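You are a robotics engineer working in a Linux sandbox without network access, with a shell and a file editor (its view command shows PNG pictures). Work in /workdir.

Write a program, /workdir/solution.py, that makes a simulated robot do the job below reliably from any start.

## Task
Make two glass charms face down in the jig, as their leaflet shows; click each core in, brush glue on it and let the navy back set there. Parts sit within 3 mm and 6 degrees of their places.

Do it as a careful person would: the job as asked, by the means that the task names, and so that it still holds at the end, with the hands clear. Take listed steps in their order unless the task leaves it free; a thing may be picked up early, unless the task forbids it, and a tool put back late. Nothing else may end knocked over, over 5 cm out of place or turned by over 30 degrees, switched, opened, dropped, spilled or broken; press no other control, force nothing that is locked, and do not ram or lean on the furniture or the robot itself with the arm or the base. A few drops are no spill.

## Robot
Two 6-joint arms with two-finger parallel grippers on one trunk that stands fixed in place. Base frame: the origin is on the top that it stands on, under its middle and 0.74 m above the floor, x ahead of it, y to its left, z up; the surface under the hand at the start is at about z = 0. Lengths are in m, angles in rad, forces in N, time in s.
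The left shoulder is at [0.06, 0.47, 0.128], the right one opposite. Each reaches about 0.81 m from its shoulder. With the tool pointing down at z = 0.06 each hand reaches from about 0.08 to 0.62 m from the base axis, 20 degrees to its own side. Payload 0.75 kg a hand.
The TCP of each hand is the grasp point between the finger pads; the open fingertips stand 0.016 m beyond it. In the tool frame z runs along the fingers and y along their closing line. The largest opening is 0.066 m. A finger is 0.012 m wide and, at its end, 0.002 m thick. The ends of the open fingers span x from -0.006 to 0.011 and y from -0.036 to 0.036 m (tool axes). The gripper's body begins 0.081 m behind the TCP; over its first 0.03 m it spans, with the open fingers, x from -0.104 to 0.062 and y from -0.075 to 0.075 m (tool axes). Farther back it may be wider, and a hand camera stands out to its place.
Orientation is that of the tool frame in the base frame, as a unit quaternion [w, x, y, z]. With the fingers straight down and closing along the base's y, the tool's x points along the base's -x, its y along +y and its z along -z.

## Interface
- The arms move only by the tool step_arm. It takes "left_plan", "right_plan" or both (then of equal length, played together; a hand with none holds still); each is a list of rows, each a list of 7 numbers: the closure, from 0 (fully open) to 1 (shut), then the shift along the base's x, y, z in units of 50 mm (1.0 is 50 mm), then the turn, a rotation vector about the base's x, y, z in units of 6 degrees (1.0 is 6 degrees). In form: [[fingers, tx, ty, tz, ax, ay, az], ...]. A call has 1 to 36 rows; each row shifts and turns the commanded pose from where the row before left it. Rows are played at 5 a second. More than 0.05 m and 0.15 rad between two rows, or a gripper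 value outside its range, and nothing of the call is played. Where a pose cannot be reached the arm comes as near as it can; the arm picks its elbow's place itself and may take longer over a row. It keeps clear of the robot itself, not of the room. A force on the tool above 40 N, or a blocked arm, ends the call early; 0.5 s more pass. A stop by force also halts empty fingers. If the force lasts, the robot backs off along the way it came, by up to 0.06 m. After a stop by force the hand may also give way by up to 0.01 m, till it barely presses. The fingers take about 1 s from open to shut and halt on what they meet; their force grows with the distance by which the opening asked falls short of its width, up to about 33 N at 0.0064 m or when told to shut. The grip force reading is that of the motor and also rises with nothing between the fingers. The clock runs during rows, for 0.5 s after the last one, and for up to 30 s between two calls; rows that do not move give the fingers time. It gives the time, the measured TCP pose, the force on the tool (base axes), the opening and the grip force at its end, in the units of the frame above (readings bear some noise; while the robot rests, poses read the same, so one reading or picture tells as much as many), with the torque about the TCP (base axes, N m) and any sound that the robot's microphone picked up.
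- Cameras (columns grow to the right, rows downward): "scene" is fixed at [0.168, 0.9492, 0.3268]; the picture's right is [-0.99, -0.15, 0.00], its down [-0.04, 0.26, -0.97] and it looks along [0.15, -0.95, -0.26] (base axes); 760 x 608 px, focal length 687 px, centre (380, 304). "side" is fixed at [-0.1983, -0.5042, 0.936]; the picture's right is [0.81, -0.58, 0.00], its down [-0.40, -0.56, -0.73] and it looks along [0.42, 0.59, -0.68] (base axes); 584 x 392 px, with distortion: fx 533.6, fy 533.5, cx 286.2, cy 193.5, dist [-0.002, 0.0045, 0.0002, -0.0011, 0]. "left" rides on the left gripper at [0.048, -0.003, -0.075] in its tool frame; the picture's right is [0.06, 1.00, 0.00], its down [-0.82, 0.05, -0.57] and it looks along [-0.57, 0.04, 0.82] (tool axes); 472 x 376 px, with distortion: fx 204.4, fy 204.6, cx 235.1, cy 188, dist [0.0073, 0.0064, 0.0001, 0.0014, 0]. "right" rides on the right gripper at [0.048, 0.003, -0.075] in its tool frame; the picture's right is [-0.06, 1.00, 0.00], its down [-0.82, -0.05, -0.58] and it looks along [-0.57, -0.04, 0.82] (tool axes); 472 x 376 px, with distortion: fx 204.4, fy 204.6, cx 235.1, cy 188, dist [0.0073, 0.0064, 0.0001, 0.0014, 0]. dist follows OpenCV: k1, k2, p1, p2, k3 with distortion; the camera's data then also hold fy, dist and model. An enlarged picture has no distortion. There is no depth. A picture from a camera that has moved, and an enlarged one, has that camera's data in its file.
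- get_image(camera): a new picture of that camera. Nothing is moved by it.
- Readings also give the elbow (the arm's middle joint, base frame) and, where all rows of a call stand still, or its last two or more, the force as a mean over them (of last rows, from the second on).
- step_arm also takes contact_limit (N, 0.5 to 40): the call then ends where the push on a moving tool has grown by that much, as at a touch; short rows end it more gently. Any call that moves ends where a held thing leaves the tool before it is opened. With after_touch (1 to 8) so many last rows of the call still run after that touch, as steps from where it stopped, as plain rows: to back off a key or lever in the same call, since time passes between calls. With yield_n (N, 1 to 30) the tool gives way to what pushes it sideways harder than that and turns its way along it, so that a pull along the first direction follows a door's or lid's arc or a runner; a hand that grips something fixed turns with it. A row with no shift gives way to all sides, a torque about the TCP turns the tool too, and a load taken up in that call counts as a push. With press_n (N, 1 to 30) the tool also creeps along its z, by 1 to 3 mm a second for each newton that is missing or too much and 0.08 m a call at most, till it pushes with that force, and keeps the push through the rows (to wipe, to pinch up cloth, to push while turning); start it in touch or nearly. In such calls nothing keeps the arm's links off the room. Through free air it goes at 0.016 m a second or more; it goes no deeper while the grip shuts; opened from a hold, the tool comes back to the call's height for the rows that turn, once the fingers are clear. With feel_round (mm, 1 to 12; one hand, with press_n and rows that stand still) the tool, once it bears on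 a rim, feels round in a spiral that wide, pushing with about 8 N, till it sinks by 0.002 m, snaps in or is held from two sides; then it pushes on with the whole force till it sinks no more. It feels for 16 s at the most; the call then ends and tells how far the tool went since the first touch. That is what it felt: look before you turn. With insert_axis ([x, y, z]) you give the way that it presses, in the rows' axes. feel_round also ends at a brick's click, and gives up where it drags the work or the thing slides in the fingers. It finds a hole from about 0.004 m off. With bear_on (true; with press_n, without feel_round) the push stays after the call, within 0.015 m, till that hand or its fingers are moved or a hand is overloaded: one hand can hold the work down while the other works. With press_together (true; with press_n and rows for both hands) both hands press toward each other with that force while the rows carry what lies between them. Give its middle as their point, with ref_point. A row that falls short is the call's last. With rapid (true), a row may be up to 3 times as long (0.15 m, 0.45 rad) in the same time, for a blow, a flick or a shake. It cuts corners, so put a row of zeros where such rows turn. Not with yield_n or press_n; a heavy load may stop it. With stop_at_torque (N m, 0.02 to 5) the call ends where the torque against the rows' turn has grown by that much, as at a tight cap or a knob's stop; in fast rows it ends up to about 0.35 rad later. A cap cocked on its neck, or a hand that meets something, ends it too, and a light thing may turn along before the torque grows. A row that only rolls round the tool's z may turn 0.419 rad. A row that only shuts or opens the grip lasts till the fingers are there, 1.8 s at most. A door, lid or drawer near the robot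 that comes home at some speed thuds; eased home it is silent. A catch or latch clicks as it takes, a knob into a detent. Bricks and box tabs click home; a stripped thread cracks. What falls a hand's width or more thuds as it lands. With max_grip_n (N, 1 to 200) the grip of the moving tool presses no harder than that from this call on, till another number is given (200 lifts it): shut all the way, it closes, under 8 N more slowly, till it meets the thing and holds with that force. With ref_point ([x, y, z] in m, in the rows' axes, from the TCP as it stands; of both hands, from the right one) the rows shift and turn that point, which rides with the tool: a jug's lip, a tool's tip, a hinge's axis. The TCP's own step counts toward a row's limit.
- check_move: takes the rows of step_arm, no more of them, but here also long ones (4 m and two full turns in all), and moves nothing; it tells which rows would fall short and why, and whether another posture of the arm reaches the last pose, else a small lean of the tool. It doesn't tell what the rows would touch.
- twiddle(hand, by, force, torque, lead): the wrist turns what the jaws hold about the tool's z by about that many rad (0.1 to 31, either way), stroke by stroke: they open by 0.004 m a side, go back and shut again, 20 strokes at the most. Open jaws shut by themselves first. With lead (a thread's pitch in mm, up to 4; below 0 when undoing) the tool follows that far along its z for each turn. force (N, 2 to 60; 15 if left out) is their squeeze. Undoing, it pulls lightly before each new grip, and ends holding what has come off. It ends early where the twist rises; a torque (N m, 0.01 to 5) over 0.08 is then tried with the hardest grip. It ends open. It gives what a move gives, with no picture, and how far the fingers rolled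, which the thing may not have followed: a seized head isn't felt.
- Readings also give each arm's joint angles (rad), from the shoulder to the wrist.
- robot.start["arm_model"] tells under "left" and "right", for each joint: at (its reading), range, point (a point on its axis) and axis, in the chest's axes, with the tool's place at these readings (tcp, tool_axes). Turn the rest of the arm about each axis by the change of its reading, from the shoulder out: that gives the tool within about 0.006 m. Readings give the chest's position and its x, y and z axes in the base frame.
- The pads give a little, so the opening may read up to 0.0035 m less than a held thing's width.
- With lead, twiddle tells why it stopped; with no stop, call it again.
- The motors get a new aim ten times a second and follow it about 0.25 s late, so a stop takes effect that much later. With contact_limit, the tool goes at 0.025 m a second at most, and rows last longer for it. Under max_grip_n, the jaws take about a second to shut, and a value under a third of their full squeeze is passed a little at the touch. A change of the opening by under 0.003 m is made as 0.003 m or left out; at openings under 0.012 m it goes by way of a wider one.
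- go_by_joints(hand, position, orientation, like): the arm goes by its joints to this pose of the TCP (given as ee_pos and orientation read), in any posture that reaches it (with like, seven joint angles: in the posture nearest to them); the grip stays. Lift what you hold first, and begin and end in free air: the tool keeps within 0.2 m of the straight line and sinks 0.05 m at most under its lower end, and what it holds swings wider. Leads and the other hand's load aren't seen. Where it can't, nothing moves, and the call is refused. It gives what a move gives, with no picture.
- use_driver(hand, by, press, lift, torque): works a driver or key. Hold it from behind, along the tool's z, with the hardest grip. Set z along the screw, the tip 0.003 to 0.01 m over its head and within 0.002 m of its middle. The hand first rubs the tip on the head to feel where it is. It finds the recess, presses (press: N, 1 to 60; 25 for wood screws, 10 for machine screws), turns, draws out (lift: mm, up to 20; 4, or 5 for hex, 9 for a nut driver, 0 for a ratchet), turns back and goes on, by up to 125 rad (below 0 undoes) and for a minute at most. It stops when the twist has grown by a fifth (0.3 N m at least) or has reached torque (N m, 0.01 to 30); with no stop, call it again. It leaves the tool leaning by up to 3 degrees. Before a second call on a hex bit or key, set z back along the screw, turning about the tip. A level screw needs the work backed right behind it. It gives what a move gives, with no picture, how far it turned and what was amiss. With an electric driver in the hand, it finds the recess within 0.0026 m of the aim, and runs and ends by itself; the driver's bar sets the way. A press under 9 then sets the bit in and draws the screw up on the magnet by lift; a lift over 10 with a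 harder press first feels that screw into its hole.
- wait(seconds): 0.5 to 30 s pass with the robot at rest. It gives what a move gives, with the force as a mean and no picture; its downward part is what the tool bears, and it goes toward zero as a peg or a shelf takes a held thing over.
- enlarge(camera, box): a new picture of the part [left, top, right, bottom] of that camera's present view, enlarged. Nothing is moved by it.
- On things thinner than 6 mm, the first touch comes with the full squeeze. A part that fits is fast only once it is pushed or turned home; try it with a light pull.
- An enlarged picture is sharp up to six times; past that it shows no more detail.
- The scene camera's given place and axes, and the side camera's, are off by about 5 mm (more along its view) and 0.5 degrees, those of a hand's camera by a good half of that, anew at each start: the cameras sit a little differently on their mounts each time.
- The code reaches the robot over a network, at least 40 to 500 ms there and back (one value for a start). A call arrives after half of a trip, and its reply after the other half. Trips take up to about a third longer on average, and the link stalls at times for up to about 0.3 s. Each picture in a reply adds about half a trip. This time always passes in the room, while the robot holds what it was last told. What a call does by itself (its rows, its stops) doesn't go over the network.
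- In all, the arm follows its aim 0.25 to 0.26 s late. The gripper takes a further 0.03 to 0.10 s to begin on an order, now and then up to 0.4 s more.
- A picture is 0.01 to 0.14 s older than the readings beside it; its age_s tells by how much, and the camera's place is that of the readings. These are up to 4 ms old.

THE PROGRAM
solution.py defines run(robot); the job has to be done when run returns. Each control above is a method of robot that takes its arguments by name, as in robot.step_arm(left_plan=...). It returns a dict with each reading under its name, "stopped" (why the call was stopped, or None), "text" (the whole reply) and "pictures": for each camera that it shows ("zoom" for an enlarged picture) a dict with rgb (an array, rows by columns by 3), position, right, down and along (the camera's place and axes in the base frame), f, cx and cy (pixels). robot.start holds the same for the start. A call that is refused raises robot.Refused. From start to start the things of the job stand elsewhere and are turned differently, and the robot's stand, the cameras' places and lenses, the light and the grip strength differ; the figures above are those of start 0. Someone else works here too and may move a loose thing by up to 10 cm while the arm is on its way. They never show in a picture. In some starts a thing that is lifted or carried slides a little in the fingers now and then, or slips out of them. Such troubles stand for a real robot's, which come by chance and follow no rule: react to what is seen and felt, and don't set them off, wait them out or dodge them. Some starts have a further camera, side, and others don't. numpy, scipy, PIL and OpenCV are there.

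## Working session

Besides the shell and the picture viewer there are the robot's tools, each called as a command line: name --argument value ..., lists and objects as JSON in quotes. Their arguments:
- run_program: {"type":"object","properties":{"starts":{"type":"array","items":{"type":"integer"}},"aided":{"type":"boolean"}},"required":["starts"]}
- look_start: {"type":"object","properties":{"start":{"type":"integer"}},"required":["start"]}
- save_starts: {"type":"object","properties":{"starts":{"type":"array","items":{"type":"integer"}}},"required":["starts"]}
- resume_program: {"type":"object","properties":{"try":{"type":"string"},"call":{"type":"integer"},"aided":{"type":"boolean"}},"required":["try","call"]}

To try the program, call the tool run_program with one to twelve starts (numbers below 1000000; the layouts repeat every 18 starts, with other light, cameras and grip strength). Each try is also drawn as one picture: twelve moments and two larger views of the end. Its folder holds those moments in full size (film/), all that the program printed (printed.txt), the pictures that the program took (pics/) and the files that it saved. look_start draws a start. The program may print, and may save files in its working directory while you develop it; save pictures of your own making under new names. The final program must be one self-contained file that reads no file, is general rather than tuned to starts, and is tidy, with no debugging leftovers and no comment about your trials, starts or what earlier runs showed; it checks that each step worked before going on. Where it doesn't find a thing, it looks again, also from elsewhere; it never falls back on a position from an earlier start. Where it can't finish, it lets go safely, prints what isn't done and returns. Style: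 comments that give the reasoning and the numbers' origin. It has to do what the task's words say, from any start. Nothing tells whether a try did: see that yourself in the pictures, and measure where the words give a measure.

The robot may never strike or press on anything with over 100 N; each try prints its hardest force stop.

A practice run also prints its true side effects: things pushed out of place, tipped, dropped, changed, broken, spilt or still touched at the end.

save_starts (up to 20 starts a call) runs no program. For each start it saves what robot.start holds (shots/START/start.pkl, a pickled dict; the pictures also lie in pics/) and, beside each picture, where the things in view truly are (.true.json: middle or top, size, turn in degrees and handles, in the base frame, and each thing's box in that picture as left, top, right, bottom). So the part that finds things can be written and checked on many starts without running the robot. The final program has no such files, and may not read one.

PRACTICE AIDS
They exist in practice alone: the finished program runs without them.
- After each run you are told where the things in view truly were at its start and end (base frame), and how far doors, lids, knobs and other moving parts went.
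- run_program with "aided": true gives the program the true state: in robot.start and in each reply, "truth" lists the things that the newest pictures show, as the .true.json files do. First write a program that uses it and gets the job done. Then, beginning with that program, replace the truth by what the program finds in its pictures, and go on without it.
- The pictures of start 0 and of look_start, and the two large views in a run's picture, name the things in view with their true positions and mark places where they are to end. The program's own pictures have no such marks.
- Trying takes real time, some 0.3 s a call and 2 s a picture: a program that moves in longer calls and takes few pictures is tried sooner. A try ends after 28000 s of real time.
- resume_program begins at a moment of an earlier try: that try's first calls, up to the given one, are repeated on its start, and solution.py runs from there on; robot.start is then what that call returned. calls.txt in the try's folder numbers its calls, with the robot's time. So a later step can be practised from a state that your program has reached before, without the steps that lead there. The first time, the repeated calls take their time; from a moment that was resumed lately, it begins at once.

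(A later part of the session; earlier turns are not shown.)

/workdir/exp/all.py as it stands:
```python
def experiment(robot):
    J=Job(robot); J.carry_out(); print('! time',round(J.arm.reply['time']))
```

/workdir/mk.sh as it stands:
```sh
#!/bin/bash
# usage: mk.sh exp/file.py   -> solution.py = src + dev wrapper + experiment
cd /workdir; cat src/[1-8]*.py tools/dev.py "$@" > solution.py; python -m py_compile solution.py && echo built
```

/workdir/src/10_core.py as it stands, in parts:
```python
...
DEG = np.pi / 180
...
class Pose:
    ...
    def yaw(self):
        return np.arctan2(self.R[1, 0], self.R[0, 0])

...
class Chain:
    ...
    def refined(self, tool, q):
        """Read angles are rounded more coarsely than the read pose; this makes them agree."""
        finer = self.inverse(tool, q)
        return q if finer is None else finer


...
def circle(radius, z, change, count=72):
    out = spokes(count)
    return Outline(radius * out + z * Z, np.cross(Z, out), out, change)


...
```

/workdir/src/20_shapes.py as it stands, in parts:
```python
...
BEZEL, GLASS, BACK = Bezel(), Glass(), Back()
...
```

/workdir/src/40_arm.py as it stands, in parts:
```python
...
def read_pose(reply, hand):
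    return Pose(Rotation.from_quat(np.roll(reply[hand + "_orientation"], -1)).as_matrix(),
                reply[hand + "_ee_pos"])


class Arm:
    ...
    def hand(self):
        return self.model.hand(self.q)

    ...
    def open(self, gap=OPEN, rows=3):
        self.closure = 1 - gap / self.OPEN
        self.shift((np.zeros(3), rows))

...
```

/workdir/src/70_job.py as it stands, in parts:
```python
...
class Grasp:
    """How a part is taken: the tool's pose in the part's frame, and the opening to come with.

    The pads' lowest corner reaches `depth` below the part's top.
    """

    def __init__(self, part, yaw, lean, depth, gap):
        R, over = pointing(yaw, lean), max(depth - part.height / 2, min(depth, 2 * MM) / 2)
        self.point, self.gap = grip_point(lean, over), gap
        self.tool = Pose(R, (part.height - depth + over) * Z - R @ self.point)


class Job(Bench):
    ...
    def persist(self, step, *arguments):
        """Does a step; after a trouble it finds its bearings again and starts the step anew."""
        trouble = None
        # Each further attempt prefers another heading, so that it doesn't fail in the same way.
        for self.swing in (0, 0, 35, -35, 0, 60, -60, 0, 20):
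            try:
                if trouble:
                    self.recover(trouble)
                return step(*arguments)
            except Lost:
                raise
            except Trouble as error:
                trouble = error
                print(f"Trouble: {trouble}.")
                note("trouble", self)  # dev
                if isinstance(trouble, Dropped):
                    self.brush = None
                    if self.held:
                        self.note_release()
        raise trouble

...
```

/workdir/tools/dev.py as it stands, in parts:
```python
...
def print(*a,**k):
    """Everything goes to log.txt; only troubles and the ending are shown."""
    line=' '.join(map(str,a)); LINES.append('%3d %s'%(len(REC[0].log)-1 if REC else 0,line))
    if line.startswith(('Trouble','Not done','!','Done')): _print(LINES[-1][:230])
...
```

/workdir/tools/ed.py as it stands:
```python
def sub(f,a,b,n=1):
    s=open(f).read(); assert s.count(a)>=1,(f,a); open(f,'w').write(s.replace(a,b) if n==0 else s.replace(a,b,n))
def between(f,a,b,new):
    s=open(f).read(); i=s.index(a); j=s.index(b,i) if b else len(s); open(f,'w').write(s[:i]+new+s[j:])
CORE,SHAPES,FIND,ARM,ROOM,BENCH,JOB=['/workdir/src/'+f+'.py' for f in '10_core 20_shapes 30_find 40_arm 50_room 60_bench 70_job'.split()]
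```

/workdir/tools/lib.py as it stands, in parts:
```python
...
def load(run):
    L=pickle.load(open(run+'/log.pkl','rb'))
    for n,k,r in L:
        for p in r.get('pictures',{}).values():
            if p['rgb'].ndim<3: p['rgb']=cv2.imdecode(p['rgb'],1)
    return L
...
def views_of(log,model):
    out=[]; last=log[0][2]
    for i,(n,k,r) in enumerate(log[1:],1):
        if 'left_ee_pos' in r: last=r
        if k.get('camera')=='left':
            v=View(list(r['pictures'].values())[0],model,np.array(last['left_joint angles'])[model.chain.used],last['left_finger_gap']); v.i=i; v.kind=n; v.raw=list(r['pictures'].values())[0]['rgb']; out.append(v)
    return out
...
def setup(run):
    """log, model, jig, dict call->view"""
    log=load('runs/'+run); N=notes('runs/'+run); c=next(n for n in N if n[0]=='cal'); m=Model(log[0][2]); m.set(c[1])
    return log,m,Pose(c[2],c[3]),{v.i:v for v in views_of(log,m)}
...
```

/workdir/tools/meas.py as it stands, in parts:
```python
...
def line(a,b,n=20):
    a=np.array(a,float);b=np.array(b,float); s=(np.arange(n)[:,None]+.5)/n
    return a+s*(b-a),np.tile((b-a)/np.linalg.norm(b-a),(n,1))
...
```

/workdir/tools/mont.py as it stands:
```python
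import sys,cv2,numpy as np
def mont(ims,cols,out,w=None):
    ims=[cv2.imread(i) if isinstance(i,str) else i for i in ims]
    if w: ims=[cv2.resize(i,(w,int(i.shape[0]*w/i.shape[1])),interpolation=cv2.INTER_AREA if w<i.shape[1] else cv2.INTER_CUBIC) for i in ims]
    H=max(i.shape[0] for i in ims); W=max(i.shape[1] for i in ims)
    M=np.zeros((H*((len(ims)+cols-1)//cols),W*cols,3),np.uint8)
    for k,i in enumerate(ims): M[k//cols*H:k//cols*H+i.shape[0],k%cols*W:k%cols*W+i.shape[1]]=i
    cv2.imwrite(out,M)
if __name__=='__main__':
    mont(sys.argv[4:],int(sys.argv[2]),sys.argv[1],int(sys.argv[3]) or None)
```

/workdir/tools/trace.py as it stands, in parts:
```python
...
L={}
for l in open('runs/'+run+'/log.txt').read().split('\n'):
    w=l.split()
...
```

```bash
cd /workdir && cat > tools/yawsrc.py <<'EOF'
from lib import *
# for each undisturbed disc: where its end turn comes from (grip, aim, release), in degrees
KEY={'glass':'gla','picture':'pic','core':'ink','back':'nav'}
rows=[]
W=lambda d:(d+180)%360-180
for run in sys.argv[1:]:
    run=run.replace('runs/','')
    try: log,m,jig,V=setup(run)
    except Exception: continue
    if not any(r.get('truth') for n,k,r in log[5:40]): continue
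    def H(i):
        while 'left_ee_pos' not in log[i][2]: i-=1
        r=log[i][2]; return m.hand(m.chain.refined(read_pose(r,'left'),np.array(r['left_joint angles'])[m.chain.used]))
    yawof=lambda P:np.degrees(np.arctan2(-P.R[0,1],P.R[1,1]))
    L=[l.split() for l in open('runs/'+run+'/log.txt').read().replace('[',' ').replace(']',' ').split('\n') if l.strip() and l.split()[0].isdigit()]
    def T(i,name,near,within=.03):
        t=[t for t in log[i][2].get('truth',[]) if t['name'].startswith(KEY[name]) and np.linalg.norm((np.array(t['centre'])-near)[:2])<within]
        return t[0] if t else None
    for j,l in enumerate(L):
        if len(l)>2 and l[1] in KEY and l[2] in('1','-1'):
            name,side,i0=l[1],int(l[2]),int(l[0]); lean=int(l[-1]); ev={}; bad=False
            for l2 in L[j+1:]:
                if l2[1]=='Trouble:' and 'rest' not in l2: bad=True; break
                if l2[1]=='pick': ev['pick']=int(l2[0]); pk=np.array(l2[2:5],float)
                if l2[1]=='held': ev.setdefault('held',int(l2[0])); hd=np.array(l2[2:5],float) if ev['held']==int(l2[0]) else hd
                if l2[1]=='lay': ev['lay']=int(l2[0])
                if l2[1]=='inspect': ev['insp']=int(l2[0]); break
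            if bad or len(ev)<4: continue
            h0,h1,h2,h3=H(ev['pick']),H(ev['pick']+1),H(ev['held']),H(ev['lay'])
            t0,t2,t4=T(i0,name,h1.p),T(ev['held'],name,h2.p),T(ev['insp'],name,h3.p)
            if not(t0 and t2 and t4) or t0['centre'][2]<.015: continue
            grip=W(t2['yaw']-t0['yaw']-(yawof(h2)-yawof(h1))); rel=W(t4['yaw']-t2['yaw']-(yawof(h3)-yawof(h2)))
            end=W(t4['yaw']+90); aim=W(end-grip-rel)
            rows.append((run,name,side,lean,round(yawof(h1)),round(yawof(h3)),grip,aim,rel,end,*pk,*hd,ev['pick']))
pickle.dump(rows,open('view/yawsrc.pkl','wb'))
A=np.array([r[6:10] for r in rows]); print(len(A),'rms grip aim release end',np.sqrt((A**2).mean(0)))
for name in KEY:
    for side in(1,-1):
        B=np.array([r[6:10] for r in rows if r[1]==name and r[2]==side]); print(name,side,len(B),'mean',B.mean(0),'sd',B.std(0),'max',np.abs(B).max(0))
for r in rows:
    if max(map(abs,r[6:10]))>3.2: print(*r[:6],np.array(r[6:10]).round(1),'pick',np.array(r[10:13]),'held',np.array(r[13:16]),r[16])
EOF
python tools/yawsrc.py runs/055_* runs/060_* runs/062_* runs/079_*
```

```text
275 rms grip aim release end [1.55 0.93 1.11 2.  ]
glass 1 38 mean [-0.13 -0.1  -0.4  -0.63] sd [1.57 0.43 1.06 1.98] max [5.85 1.05 2.97 5.  ]
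glass -1 38 mean [ 0.07 -0.06  0.28  0.29] sd [2.47 0.43 1.39 2.75] max [ 7.31  1.16  5.52 10.  ]
picture 1 31 mean [-0.43 -0.11 -0.75 -1.29] sd [1.41 0.47 1.1  1.65] max [6.05 1.13 4.83 6.  ]
picture -1 33 mean [-0.39 -0.41 -0.38 -1.18] sd [1.61 1.61 1.17 2.21] max [8.19 6.56 5.93 7.  ]
core 1 34 mean [-0.43 -0.14 -0.56 -1.12] sd [0.88 0.5  0.95 1.49] max [3.62 1.1  4.07 5.  ]
core -1 34 mean [ 0.1  -0.    0.23  0.32] sd [1.11 0.44 0.71 1.55] max [4.6  1.26 1.8  6.  ]
back 1 33 mean [-0.21 -0.08 -0.38 -0.67] sd [0.45 0.42 0.75 0.91] max [1.21 1.01 1.51 2.  ]
back -1 34 mean [ 0.55 -0.01  0.55  1.09] sd [1.55 1.76 0.59 0.74] max [8.68 8.87 1.75 2.  ]
055_start19 core 1 0 -78 -50 [-2.6 -0.1 -1.3 -4. ] pick [ 0.24 -0.27  0.59] held [ 0.21  0.3  -0.16] 203
055_start23 glass -1 5 -63 -56 [3.8 0.5 0.7 5. ] pick [-0.41 -0.57  0.44] held [0.59 0.12 0.93] 129
055_start25 glass 1 -5 -18 -21 [ 2.1 -0.   1.9  4. ] pick [ 0.51 -0.16  0.2 ] held [-0.04  0.41  0.37] 139
055_start25 glass -1 0 -77 -58 [3.5 0.5 0.9 5. ] pick [-0.09  0.08 -0.03] held [0.48 0.58 0.72] 165
055_start25 picture -1 0 -107 -88 [-0.3 -6.6 -0.1 -7. ] pick [ 0.34  0.69 -0.45] held [-0.12  0.71  0.25] 288
055_start26 back -1 15 -42 -46 [ 8.7 -8.9  0.2  0. ] pick [-0.18 -0.08 -0.45] held [ 0.38  0.23 -0.88] 393
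055_start29 glass 1 0 -60 -49 [-4.4  0.5 -0.2 -4. ] pick [-0.26  0.44 -0.45] held [-0.67  0.16  0.66] 108
060_start32 glass 1 -5 -53 -66 [-0.6 -0.4 -3.  -4. ] pick [-0.16 -0.14 -0.28] held [-0.28  0.06  0.58] 107
060_start32 picture -1 0 -84 -87 [ 0.5 -6.3 -0.2 -6. ] pick [ 0.49 -0.18  0.55] held [0.1  0.53 0.9 ] 206
060_start35 glass -1 15 -54 -57 [ 0.1 -0.6  5.5  5. ] pick [-0.15  0.22  0.36] held [0.33 0.23 0.21] 127
060_start36 glass -1 20 -54 -51 [ -6.8  -0.2  -3.  -10. ] pick [ 0.6  -0.19  0.09] held [-1.77 -0.37 -0.48] 128
060_start37 glass 1 0 -78 -50 [-5.9  0.1  0.7 -5. ] pick [-0.32 -0.01 -0.06] held [0.95 0.28 0.53] 108
060_start37 glass -1 10 -56 -57 [ 7.3 -0.2 -2.1  5. ] pick [-0.42  0.16  0.09] held [ 0.75  0.64 -0.3 ] 136
060_start37 picture 1 0 -78 -50 [-6.1  0.2 -0.2 -6. ] pick [-0.38 -0.44  0.54] held [-1.82  0.27  0.51] 159
060_start39 glass 1 0 -29 -50 [-1.8 -0.3 -2.  -4. ] pick [-0.21  0.48 -0.32] held [ 0.67 -0.03  0.77] 102
060_start39 core 1 0 -29 -51 [-0.6 -0.3 -4.1 -5. ] pick [0.12 0.36 0.24] held [ 0.96 -0.27 -0.25] 201
060_start41 picture -1 0 -94 -87 [-4.4  0.7 -0.3 -4. ] pick [ 0.17 -0.31  0.3 ] held [ 0.91 -0.24  0.83] 284
060_start41 core -1 20 -63 -57 [4.1 0.1 1.8 6. ] pick [ 0.01 -0.59  0.13] held [0.29 0.17 0.72] 377
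062_start45 glass -1 10 -50 -57 [ 4.2 -0.2 -0.   4. ] pick [0.11 0.31 0.46] held [-0.36  0.06  0.38] 128
062_start45 picture 1 0 -36 -50 [-4.3 -0.8  0.1 -5. ] pick [-0.18 -0.62 -0.04] held [ 1.64 -0.18  0.38] 150
062_start45 picture -1 0 -80 -87 [ 0.1 -0.2 -5.9 -6. ] pick [-0.85  0.07 -0.08] held [ 0.25 -0.07  0.43] 171
062_start48 glass 1 0 -43 -50 [-2.2 -0.9 -0.8 -4. ] pick [-0.06  0.18 -0.6 ] held [0.04 0.01 0.73] 104
062_start48 picture 1 0 -43 -49 [ 0.6 -0.8 -4.8 -5. ] pick [0.   0.04 0.3 ] held [0.3  0.11 0.42] 156
062_start48 core 1 0 -43 -50 [-2.1 -1.  -0.8 -4. ] pick [ 0.28 -0.84 -0.33] held [0.69 0.33 0.05] 200
062_start50 core 1 0 -38 -50 [-3.6 -0.2 -0.2 -4. ] pick [-0.03 -0.71 -0.16] held [ 0.38 -0.13 -0.41] 214
062_start53 glass 1 0 -9 -19 [ 4.5 -0.7  0.3  4. ] pick [-0.37 -0.04  0.28] held [0.32 0.25 0.29] 99
079_start54 glass -1 20 -54 -51 [-6.  -0.5  0.5 -6. ] pick [ 0.04 -0.28  0.74] held [0.31 0.02 0.11] 137
079_start54 picture -1 15 -54 -51 [-8.2  0.   1.2 -7. ] pick [ 0.23  0.65 -0.33] held [-1.8   0.33  0.69] 212
079_start71 back -1 15 -39 -44 [ 2.3 -3.2  0.9  0. ] pick [0.08 0.11 0.06] held [ 0.08  0.13 -0.61] 382
079_start72 glass -1 20 -54 -51 [-6.9 -0.5  3.4 -4. ] pick [0.16 0.43 0.05] held [-2.44 -0.21  0.82] 131
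079_start72 core -1 30 -54 -51 [-4.6 -0.4 -0.  -5. ] pick [-0.32  0.06 -0.39] held [-0.7  -0.18  1.12] 243
```

```bash
cd /workdir && sed -i "s/rows.append((run,name,side,lean,round(yawof(h1)),round(yawof(h3)),grip,aim,rel,end,\*pk,\*hd,ev\['pick'\]))/rows.append((run,name,side,lean,round(yawof(h1)),round(yawof(h3)),grip,aim,rel,end,*pk,*hd,ev['pick'],W(yawof(h1)-t0['yaw']),*(h1.R.T@(h1.p-h0.p)*1e3),*(h1.R.T@pk),log[ev['pick']+1][2]['left_finger_gap']*1e3,log[ev['pick']+1][2]['left_gripper_force']))/" tools/yawsrc.py && python tools/yawsrc.py runs/047_* runs/052_* runs/055_* runs/060_* runs/062_* runs/079_* | head -9 && cat > tools/yawplot.py <<'EOF'
import pickle,numpy as np,cv2
R=pickle.load(open('/workdir/view/yawsrc.pkl','rb'))
im=np.full((4*230,5*300,3),255,np.uint8)
for i,name in enumerate(('glass','picture','core','back')):
    A=np.array([r[3:] for r in R if r[1]==name],float)
    g=A[:,3]; 
    for j,(lab,x,lo,hi) in enumerate((('rel yaw',A[:,14],-30,110),('held x',A[:,10],-3,3),('lean',A[:,0]+np.random.randn(len(A))*.5,-15,35),('pick y(tool)',A[:,19],-1.5,1.5),('pick x(tool)',A[:,18],-1.5,1.5))):
        ox,oy=j*300,i*230
        cv2.rectangle(im,(ox+5,oy+5),(ox+295,oy+225),(180,180,180)); cv2.line(im,(ox+5,oy+115),(ox+295,oy+115),(200,200,200))
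        cv2.putText(im,f'{name} {lab} {lo}..{hi}',(ox+8,oy+18),0,.45,(0,0,0))
        for a,b in zip(x,g): cv2.circle(im,(int(ox+5+290*(a-lo)/(hi-lo)),int(oy+115-b*11)),2,(200,0,0),-1)
    best=sorted(((abs(np.mean(g*np.exp(2j*np.pi*A[:,14]*n/360)))/g.std(),n) for n in range(4,80,2)),reverse=True)[:3]; print(name,len(A),np.round(best,2).tolist())
cv2.imwrite('/workdir/view/yaw.png',im)
EOF
python tools/yawplot.py
```

```text
349 rms grip aim release end [1.64 2.83 1.12 3.48]
glass 1 49 mean [-0.19 -0.07 -0.21 -0.47] sd [1.48 0.42 1.24 2.01] max [5.85 1.05 4.05 5.  ]
glass -1 48 mean [ 0.08 -0.04  0.17  0.21] sd [2.31 0.44 1.34 2.68] max [ 7.31  1.16  5.52 10.  ]
picture 1 40 mean [-0.65 -1.42 -0.73 -2.8 ] sd [1.69 7.72 1.25 8.27] max [ 6.27 49.31  5.17 53.  ]
picture -1 42 mean [-0.23 -0.3  -0.28 -0.81] sd [1.79 1.46 1.07 2.3 ] max [8.19 6.56 5.93 7.  ]
core 1 43 mean [-0.38 -0.06 -0.63 -1.07] sd [0.79 0.5  0.89 1.35] max [3.62 1.1  4.07 5.  ]
core -1 43 mean [-0.02  0.03  0.34  0.35] sd [1.18 0.43 0.79 1.65] max [4.6  1.26 1.91 6.  ]
back 1 42 mean [-0.36  0.12 -0.31 -0.55] sd [1.07 1.04 0.77 0.91] max [6.52 6.17 1.51 2.  ]
back -1 42 mean [0.25 0.24 0.47 0.95] sd [1.94 1.95 0.65 0.87] max [8.68 8.87 1.75 2.  ]
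glass 97 [[0.38, 28.0], [0.36, 26.0], [0.34, 20.0]]
picture 82 [[0.29, 18.0], [0.29, 20.0], [0.27, 38.0]]
core 86 [[0.32, 20.0], [0.32, 18.0], [0.32, 22.0]]
back 84 [[0.28, 18.0], [0.26, 10.0], [0.25, 66.0]]
```

View /workdir/view/yaw.png

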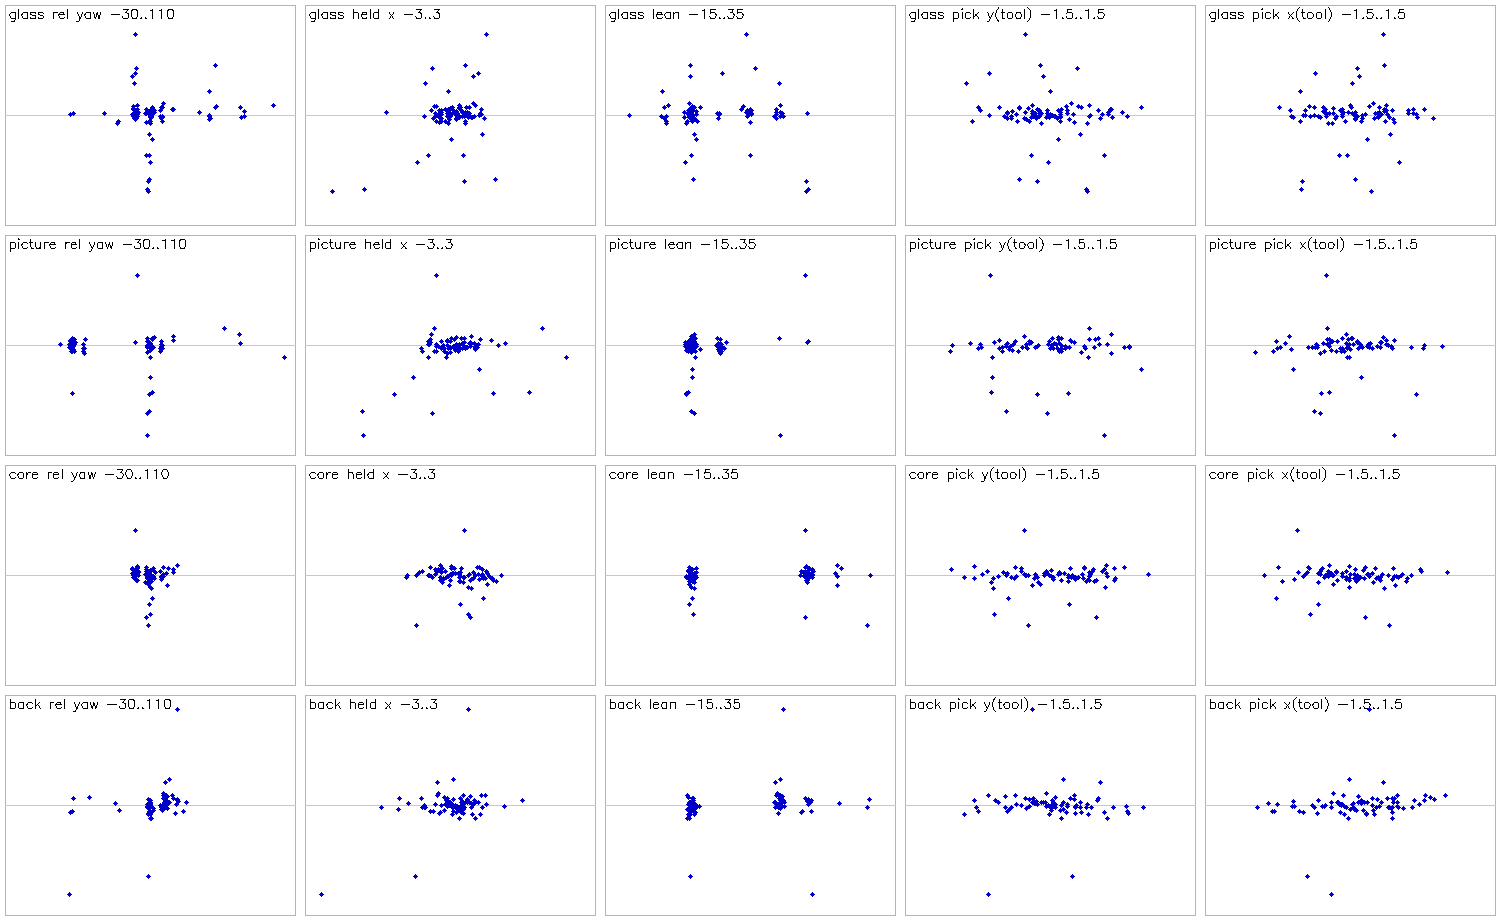

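```bash
cd /workdir && cat > tools/yawplot.py <<'EOF'
import pickle,numpy as np,cv2
R=pickle.load(open('/workdir/view/yawsrc.pkl','rb'))
im=np.full((4*230,1500,3),255,np.uint8)
C={'glass':(200,0,0),'picture':(0,140,0),'core':(0,0,220),'back':(0,0,0)}
for i,(lab,f,k) in enumerate((('grip',lambda a,A:a[3],11),('release',lambda a,A:a[5],15),('gap',lambda a,A:a[21]-np.median(A[:,21]),100),('grip+release',lambda a,A:a[3]+a[5],10))):
    oy=i*230; cv2.line(im,(0,oy+115),(1500,oy+115),(200,200,200)); cv2.putText(im,lab,(8,oy+18),0,.5,(0,0,0))
    for d in range(-10,111,10): cv2.line(im,(int((d+10)*12.5),oy),(int((d+10)*12.5),oy+225),(225,225,225)); cv2.putText(im,str(d),(int((d+10)*12.5),oy+222),0,.4,(0,0,0))
    for name in C:
        A=np.array([r[3:] for r in R if r[1]==name],float)
        for a in A: cv2.circle(im,(int((a[14]+10)*12.5),int(oy+115-f(a,A)*k)),2,C[name],-1)
cv2.imwrite('/workdir/view/yaw.png',im)
for r in sorted(R,key=lambda r:r[17]):
    if abs(r[6])>2.4 or abs(r[8])>2.4: print(r[0][4:],r[1],r[2],'lean',r[3],'rel %.1f grip %.1f release %.1f heldx %.1f gap %.1f F %.1f'%(r[17],r[6],r[8],r[13],r[24],r[25]))
EOF
python tools/yawplot.py
```

```text
start10 back -1 lean 20 rel 1.2 grip -8.2 release -0.2 heldx -2.7 gap 37.5 F 3.9
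start41 picture -1 lean 0 rel 2.4 grip -4.4 release -0.3 heldx 0.9 gap 37.6 F 2.3
start45 picture -1 lean 0 rel 3.0 grip 0.1 release -5.9 heldx 0.2 gap 37.1 F 6.6
start32 glass 1 lean -5 rel 24.9 grip -0.6 release -3.0 heldx -0.3 gap 37.3 F 3.7
start25 glass -1 lean 0 rel 31.7 grip 3.5 release 0.9 heldx 0.5 gap 37.2 F 5.5
start16 glass -1 lean 15 rel 32.3 grip 2.8 release 0.9 heldx -0.5 gap 37.2 F 5.1
start41 core -1 lean 20 rel 33.0 grip 4.1 release 1.8 heldx 0.3 gap 37.4 F 3.8
start37 glass -1 lean 10 rel 33.2 grip 7.3 release -2.1 heldx 0.8 gap 37.1 F 7.0
start23 glass -1 lean 5 rel 33.2 grip 3.8 release 0.7 heldx 0.6 gap 37.4 F 4.1
start45 glass -1 lean 10 rel 33.4 grip 4.2 release -0.0 heldx -0.4 gap 37.4 F 5.0
start12 picture -1 lean 20 rel 33.7 grip 6.3 release 0.2 heldx -0.3 gap 37.4 F 5.8
start35 glass -1 lean 15 rel 34.0 grip 0.1 release 5.5 heldx 0.3 gap 37.2 F 5.6
start4 glass -1 lean 10 rel 38.4 grip -3.7 release -2.1 heldx -0.4 gap 37.4 F 3.7
start4 core -1 lean 20 rel 38.5 grip -3.9 release -1.1 heldx 0.4 gap 37.4 F 4.1
start7 picture 1 lean 0 rel 38.8 grip -6.3 release -0.1 heldx -0.4 gap 37.2 F 5.1
start36 glass -1 lean 20 rel 38.9 grip -6.8 release -3.0 heldx -1.8 gap 37.0 F 6.2
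start54 picture -1 lean 15 rel 38.9 grip -8.2 release 1.2 heldx -1.8 gap 37.2 F 6.4
start10 back 1 lean 0 rel 39.1 grip -6.5 release 1.4 heldx -0.7 gap 37.2 F 5.1
start54 glass -1 lean 20 rel 39.1 grip -6.0 release 0.5 heldx 0.3 gap 37.2 F 3.7
start72 glass -1 lean 20 rel 39.4 grip -6.9 release 3.4 heldx -2.4 gap 37.1 F 3.9
start72 core -1 lean 30 rel 39.4 grip -4.6 release -0.0 heldx -0.7 gap 37.4 F 4.3
start37 picture 1 lean 0 rel 39.6 grip -6.1 release -0.2 heldx -1.8 gap 37.1 F 5.9
start39 core 1 lean 0 rel 39.6 grip -0.6 release -4.1 heldx 1.0 gap 37.6 F 3.2
start19 core 1 lean 0 rel 39.7 grip -2.6 release -1.3 heldx 0.2 gap 37.1 F 6.2
start37 glass 1 lean 0 rel 39.8 grip -5.9 release 0.7 heldx 0.9 gap 37.2 F 3.7
start1 glass 1 lean 0 rel 39.8 grip -3.6 release -0.1 heldx 0.3 gap 37.2 F 5.0
start16 picture 1 lean 0 rel 40.0 grip -4.5 release -0.1 heldx -1.1 gap 37.2 F 5.1
start50 core 1 lean 0 rel 40.0 grip -3.6 release -0.2 heldx 0.4 gap 37.4 F 3.0
start31 picture 1 lean 0 rel 40.2 grip -2.9 release -0.0 heldx -0.8 gap 37.4 F 3.9
start29 glass 1 lean 0 rel 40.4 grip -4.4 release -0.2 heldx -0.7 gap 37.0 F 6.0
start45 picture 1 lean 0 rel 41.2 grip -4.3 release 0.1 heldx 1.6 gap 37.1 F 3.5
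start48 picture 1 lean 0 rel 41.3 grip 0.6 release -4.8 heldx 0.3 gap 37.3 F 4.5
start26 back -1 lean 15 rel 53.1 grip 8.7 release 0.2 heldx 0.4 gap 37.4 F 4.1
start53 glass 1 lean 0 rel 71.7 grip 4.5 release 0.3 heldx 0.3 gap 37.4 F 4.0
start11 picture 1 lean -26 rel 75.8 grip 1.5 release -5.2 heldx -0.3 gap 37.6 F 2.5
start10 glass 1 lean 0 rel 84.3 grip -0.2 release 4.0 heldx 0.5 gap 37.1 F 6.3
```

View /workdir/view/yaw.png

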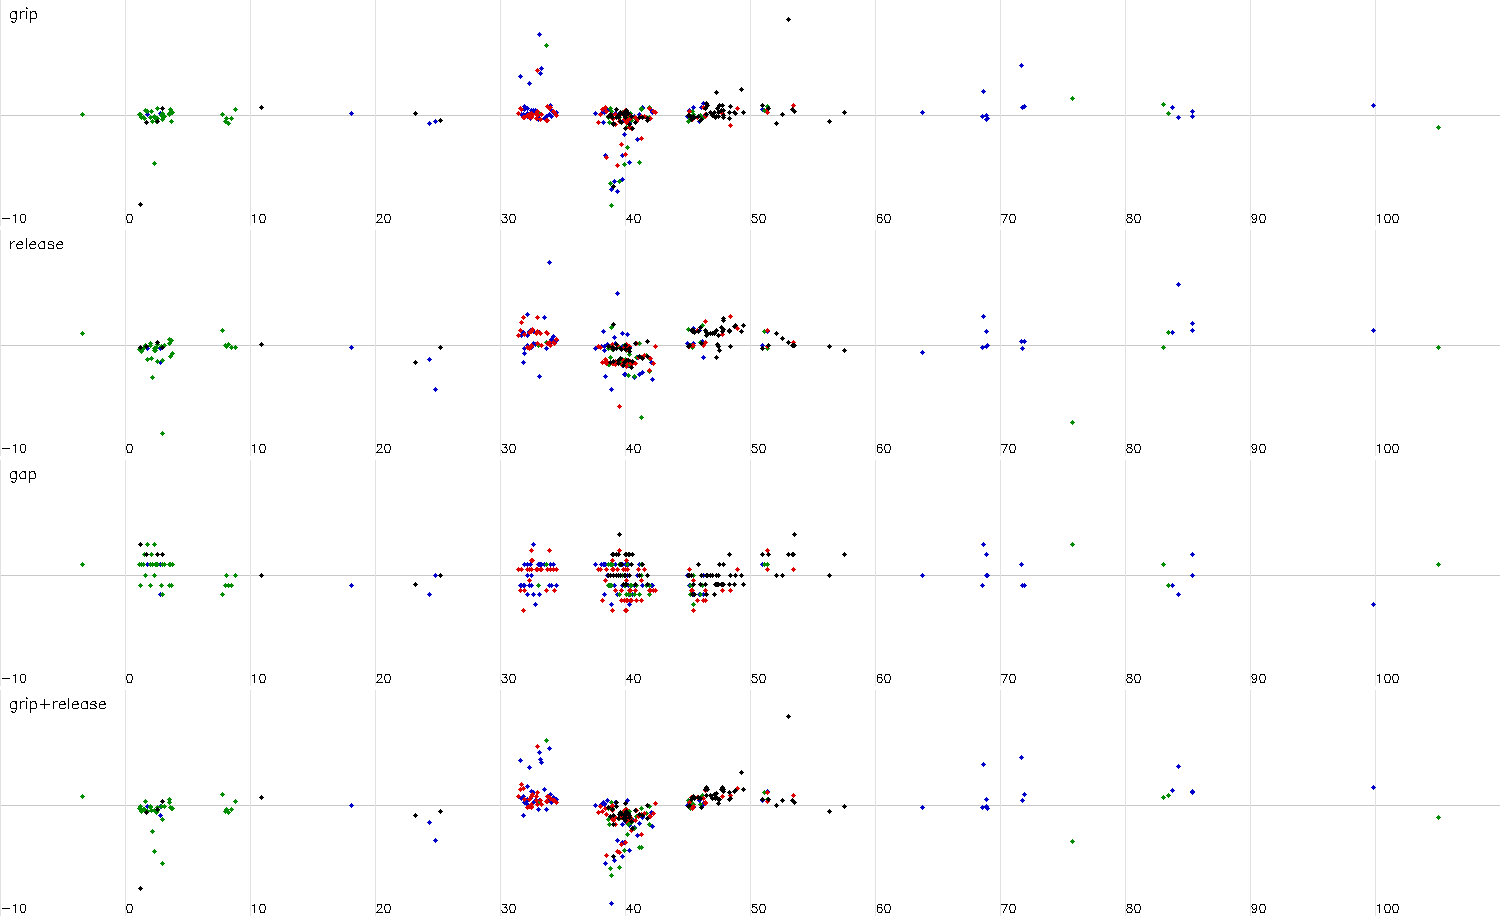

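```bash
cd /workdir && sed -e "s/^KEY=.*/KEY={'bezel':'bra'}/" -e "s/ or t0\['centre'\]\[2\]<.015//" -e "s#view/yawsrc.pkl#view/yawbez.pkl#" -e "s/within=.03/within=.04/" tools/yawsrc.py > tools/yawbez.py && python tools/yawbez.py runs/047_* runs/052_* runs/055_* runs/060_* runs/062_* runs/079_* | head -3; python - <<'EOF'
import pickle,numpy as np
R=pickle.load(open('/workdir/view/yawbez.pkl','rb'))
A=np.array([r[3:] for r in R],float); A=A[np.argsort(A[:,14])]
print(' '.join('%.0f:%.1f'%(a[14],a[3]+a[5]) for a in A))
g=A[:,3]+A[:,5]
print(sorted(((round(abs(np.mean(g*np.exp(2j*np.pi*A[:,14]*n/360)))/g.std(),2),n) for n in range(4,80,2)),reverse=True)[:4])
EOF
sed -n 139,190p src/20_shapes.py
```

```text
106 rms grip aim release end [1.79 1.71 1.92 2.08]
bezel 1 52 mean [ 0.04  0.02 -0.31 -0.25] sd [2.42 2.27 1.71 2.03] max [13.72 12.52  8.85  9.  ]
bezel -1 54 mean [ 0.03  0.03 -0.69 -0.63] sd [0.82 0.91 1.97 2.02] max [2.97 2.58 8.3  8.  ]
-102:0.0 -66:-1.6 62:0.3 63:-1.0 64:-6.8 64:2.4 65:2.9 67:0.3 68:-2.3 68:1.0 68:-1.1 68:7.9 68:0.1 68:-1.4 68:-4.6 68:-1.7 69:-0.5 69:0.9 69:0.7 69:-0.0 69:1.6 69:-0.6 69:-0.7 69:-0.3 69:0.4 69:-0.6 69:0.8 69:1.5 69:-2.3 69:-0.6 69:-3.3 70:-0.9 70:-0.1 70:-4.0 70:-0.5 70:1.1 70:-2.2 70:-0.5 70:-4.3 70:-1.8 70:-0.2 70:0.1 71:-0.4 71:-1.7 71:-2.6 71:0.1 71:-2.6 71:0.2 71:-0.6 71:-0.5 72:-0.0 72:-1.2 74:1.4 74:0.3 74:-4.2 74:-0.2 75:-0.7 75:0.4 75:-3.2 76:-0.4 76:-0.6 76:-0.6 76:-0.0 77:-1.2 77:-2.4 77:0.4 77:-2.3 77:0.1 77:-2.3 78:-1.5 78:0.2 78:4.4 78:-4.9 78:-0.6 78:-8.2 78:-0.1 78:-1.3 78:0.7 78:-1.1 78:-3.0 79:-0.4 79:-3.7 79:-1.4 79:0.1 79:-0.5 79:-0.7 79:-1.5 79:-0.4 79:-1.1 80:3.3 84:-1.2 85:0.5 85:0.4 86:5.4 86:-0.3 90:-0.3 92:-0.4 94:0.3 105:1.0 105:2.2 106:2.6 107:-0.5 108:-1.3 113:-4.0 114:0.6 114:13.5
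[(np.float64(0.27), 4), (np.float64(0.25), 6), (np.float64(0.2), 46), (np.float64(0.19), 54)]
class Bezel(Part):
    """The brass ring. Its x axis runs along its tab."""
    force = 12

    def __init__(self):
        super().__init__("bezel", BEZEL_RADIUS / MM, BEZEL_HEIGHT / MM, 0)
        tab = np.array([(27, 0), (33, -5), (33, 5), (38, -4), (38, 4), (40.5, 0)]) * MM
        self.points = np.vstack([self.points, np.c_[tab, [TAB_TOP] * len(tab)]])

    def outline(self, eye):
        foot, lip = circle(BEZEL_RADIUS, 0, 0), circle(BEZEL_LIP, 1.2 * MM, 0)
        return (rim_outline(eye) + foot[passing(foot.points, eye, BEZEL_HEIGHT) > BEZEL_RADIUS + 0.5 * MM]
                + lip[passing(lip.points, eye, BEZEL_HEIGHT) < BEZEL_MOUTH - 0.5 * MM])


class Glass(Part):
    """Clear but for a pale ring at its rim; its dome hangs under its frame."""
    dome, contrast = 5 * MM, 0.06

    def __init__(self):
        super().__init__("glass", 19, 2, 1.3, (-75, 35, 19))
        # Against the brass the ring looks 0.2 mm wider than it does in the open.
        self.face = (circle(19.2 * MM, self.height, (0.1, -0.2, -1), 96)
                     + circle(18.1 * MM, self.height, (0, 0.4, 1), 96))

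    def outline(self, eye):
        return super().outline(eye) + circle(17.9 * MM, self.height, 0)


class Back(Part):
    """Its sharpest edge is where the navy print ends, just inside the pale cut edge."""

    def __init__(self):
        super().__init__("back", 19, 1, 8, (77, -35, 18))
        self.face = circle(18.75 * MM, self.height, LIGHTER, 96)

    def outline(self, eye):
        return self.face


BEZEL, GLASS, BACK = Bezel(), Glass(), Back()
PICTURE = Part("picture", 19, 1, 3.5, (5, -35, 18), (-0.3, -0.6, -1))
CORE = Part("core", 18.9, 3, 6, (5, 35, 18), (-1, -1, -0.6))      # it sinks by 1 mm when it clicks
DISCS = [GLASS, PICTURE, CORE, BACK]
CARDS = [PICTURE, BACK]     # each has a plain face and a printed one

# The brush and its holder share a frame while it stands there: on the table under their middle.
BRUSH_ON_BOARD = Pose(p=np.array([71, -35, 0]) * MM)
SAMPLE_ON_BOARD = Pose(p=np.array([74, 38, 0]) * MM)     # a finished charm, at the same place on the left
BRUSH_GRIP = 70 * MM
BRUSH_RADIUS, BRUSH_TIP, BRUSH_TOP, HOLDER_RADIUS, HOLDER_TOP = np.array([8, 14, 122, 17, 44]) * MM
```

```bash
cd /workdir && cat > tools/e_flats.py <<'EOF'
from ed import *
sub(JOB,'''    The pads' lowest corner reaches `depth` below the part's top.
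    """

    def __init__(self, part, yaw, lean, depth, gap):
''','''    The pads' lowest corner reaches `depth` below the part's top.
    """
    FLAT = 18 * DEG     # a disc's rim is cut in 20 flats, with a corner on its x axis

    def __init__(self, part, yaw, lean, depth, gap):
        # Squeezed across two corners a disc would twist by up to 9 degrees, so the pads go on the nearest flats.
        if part is not BEZEL:
            yaw = (np.floor(yaw / self.FLAT) + 0.5) * self.FLAT
''')
EOF
python tools/e_flats.py && ./mk.sh exp/all.py
```

```text
built
```

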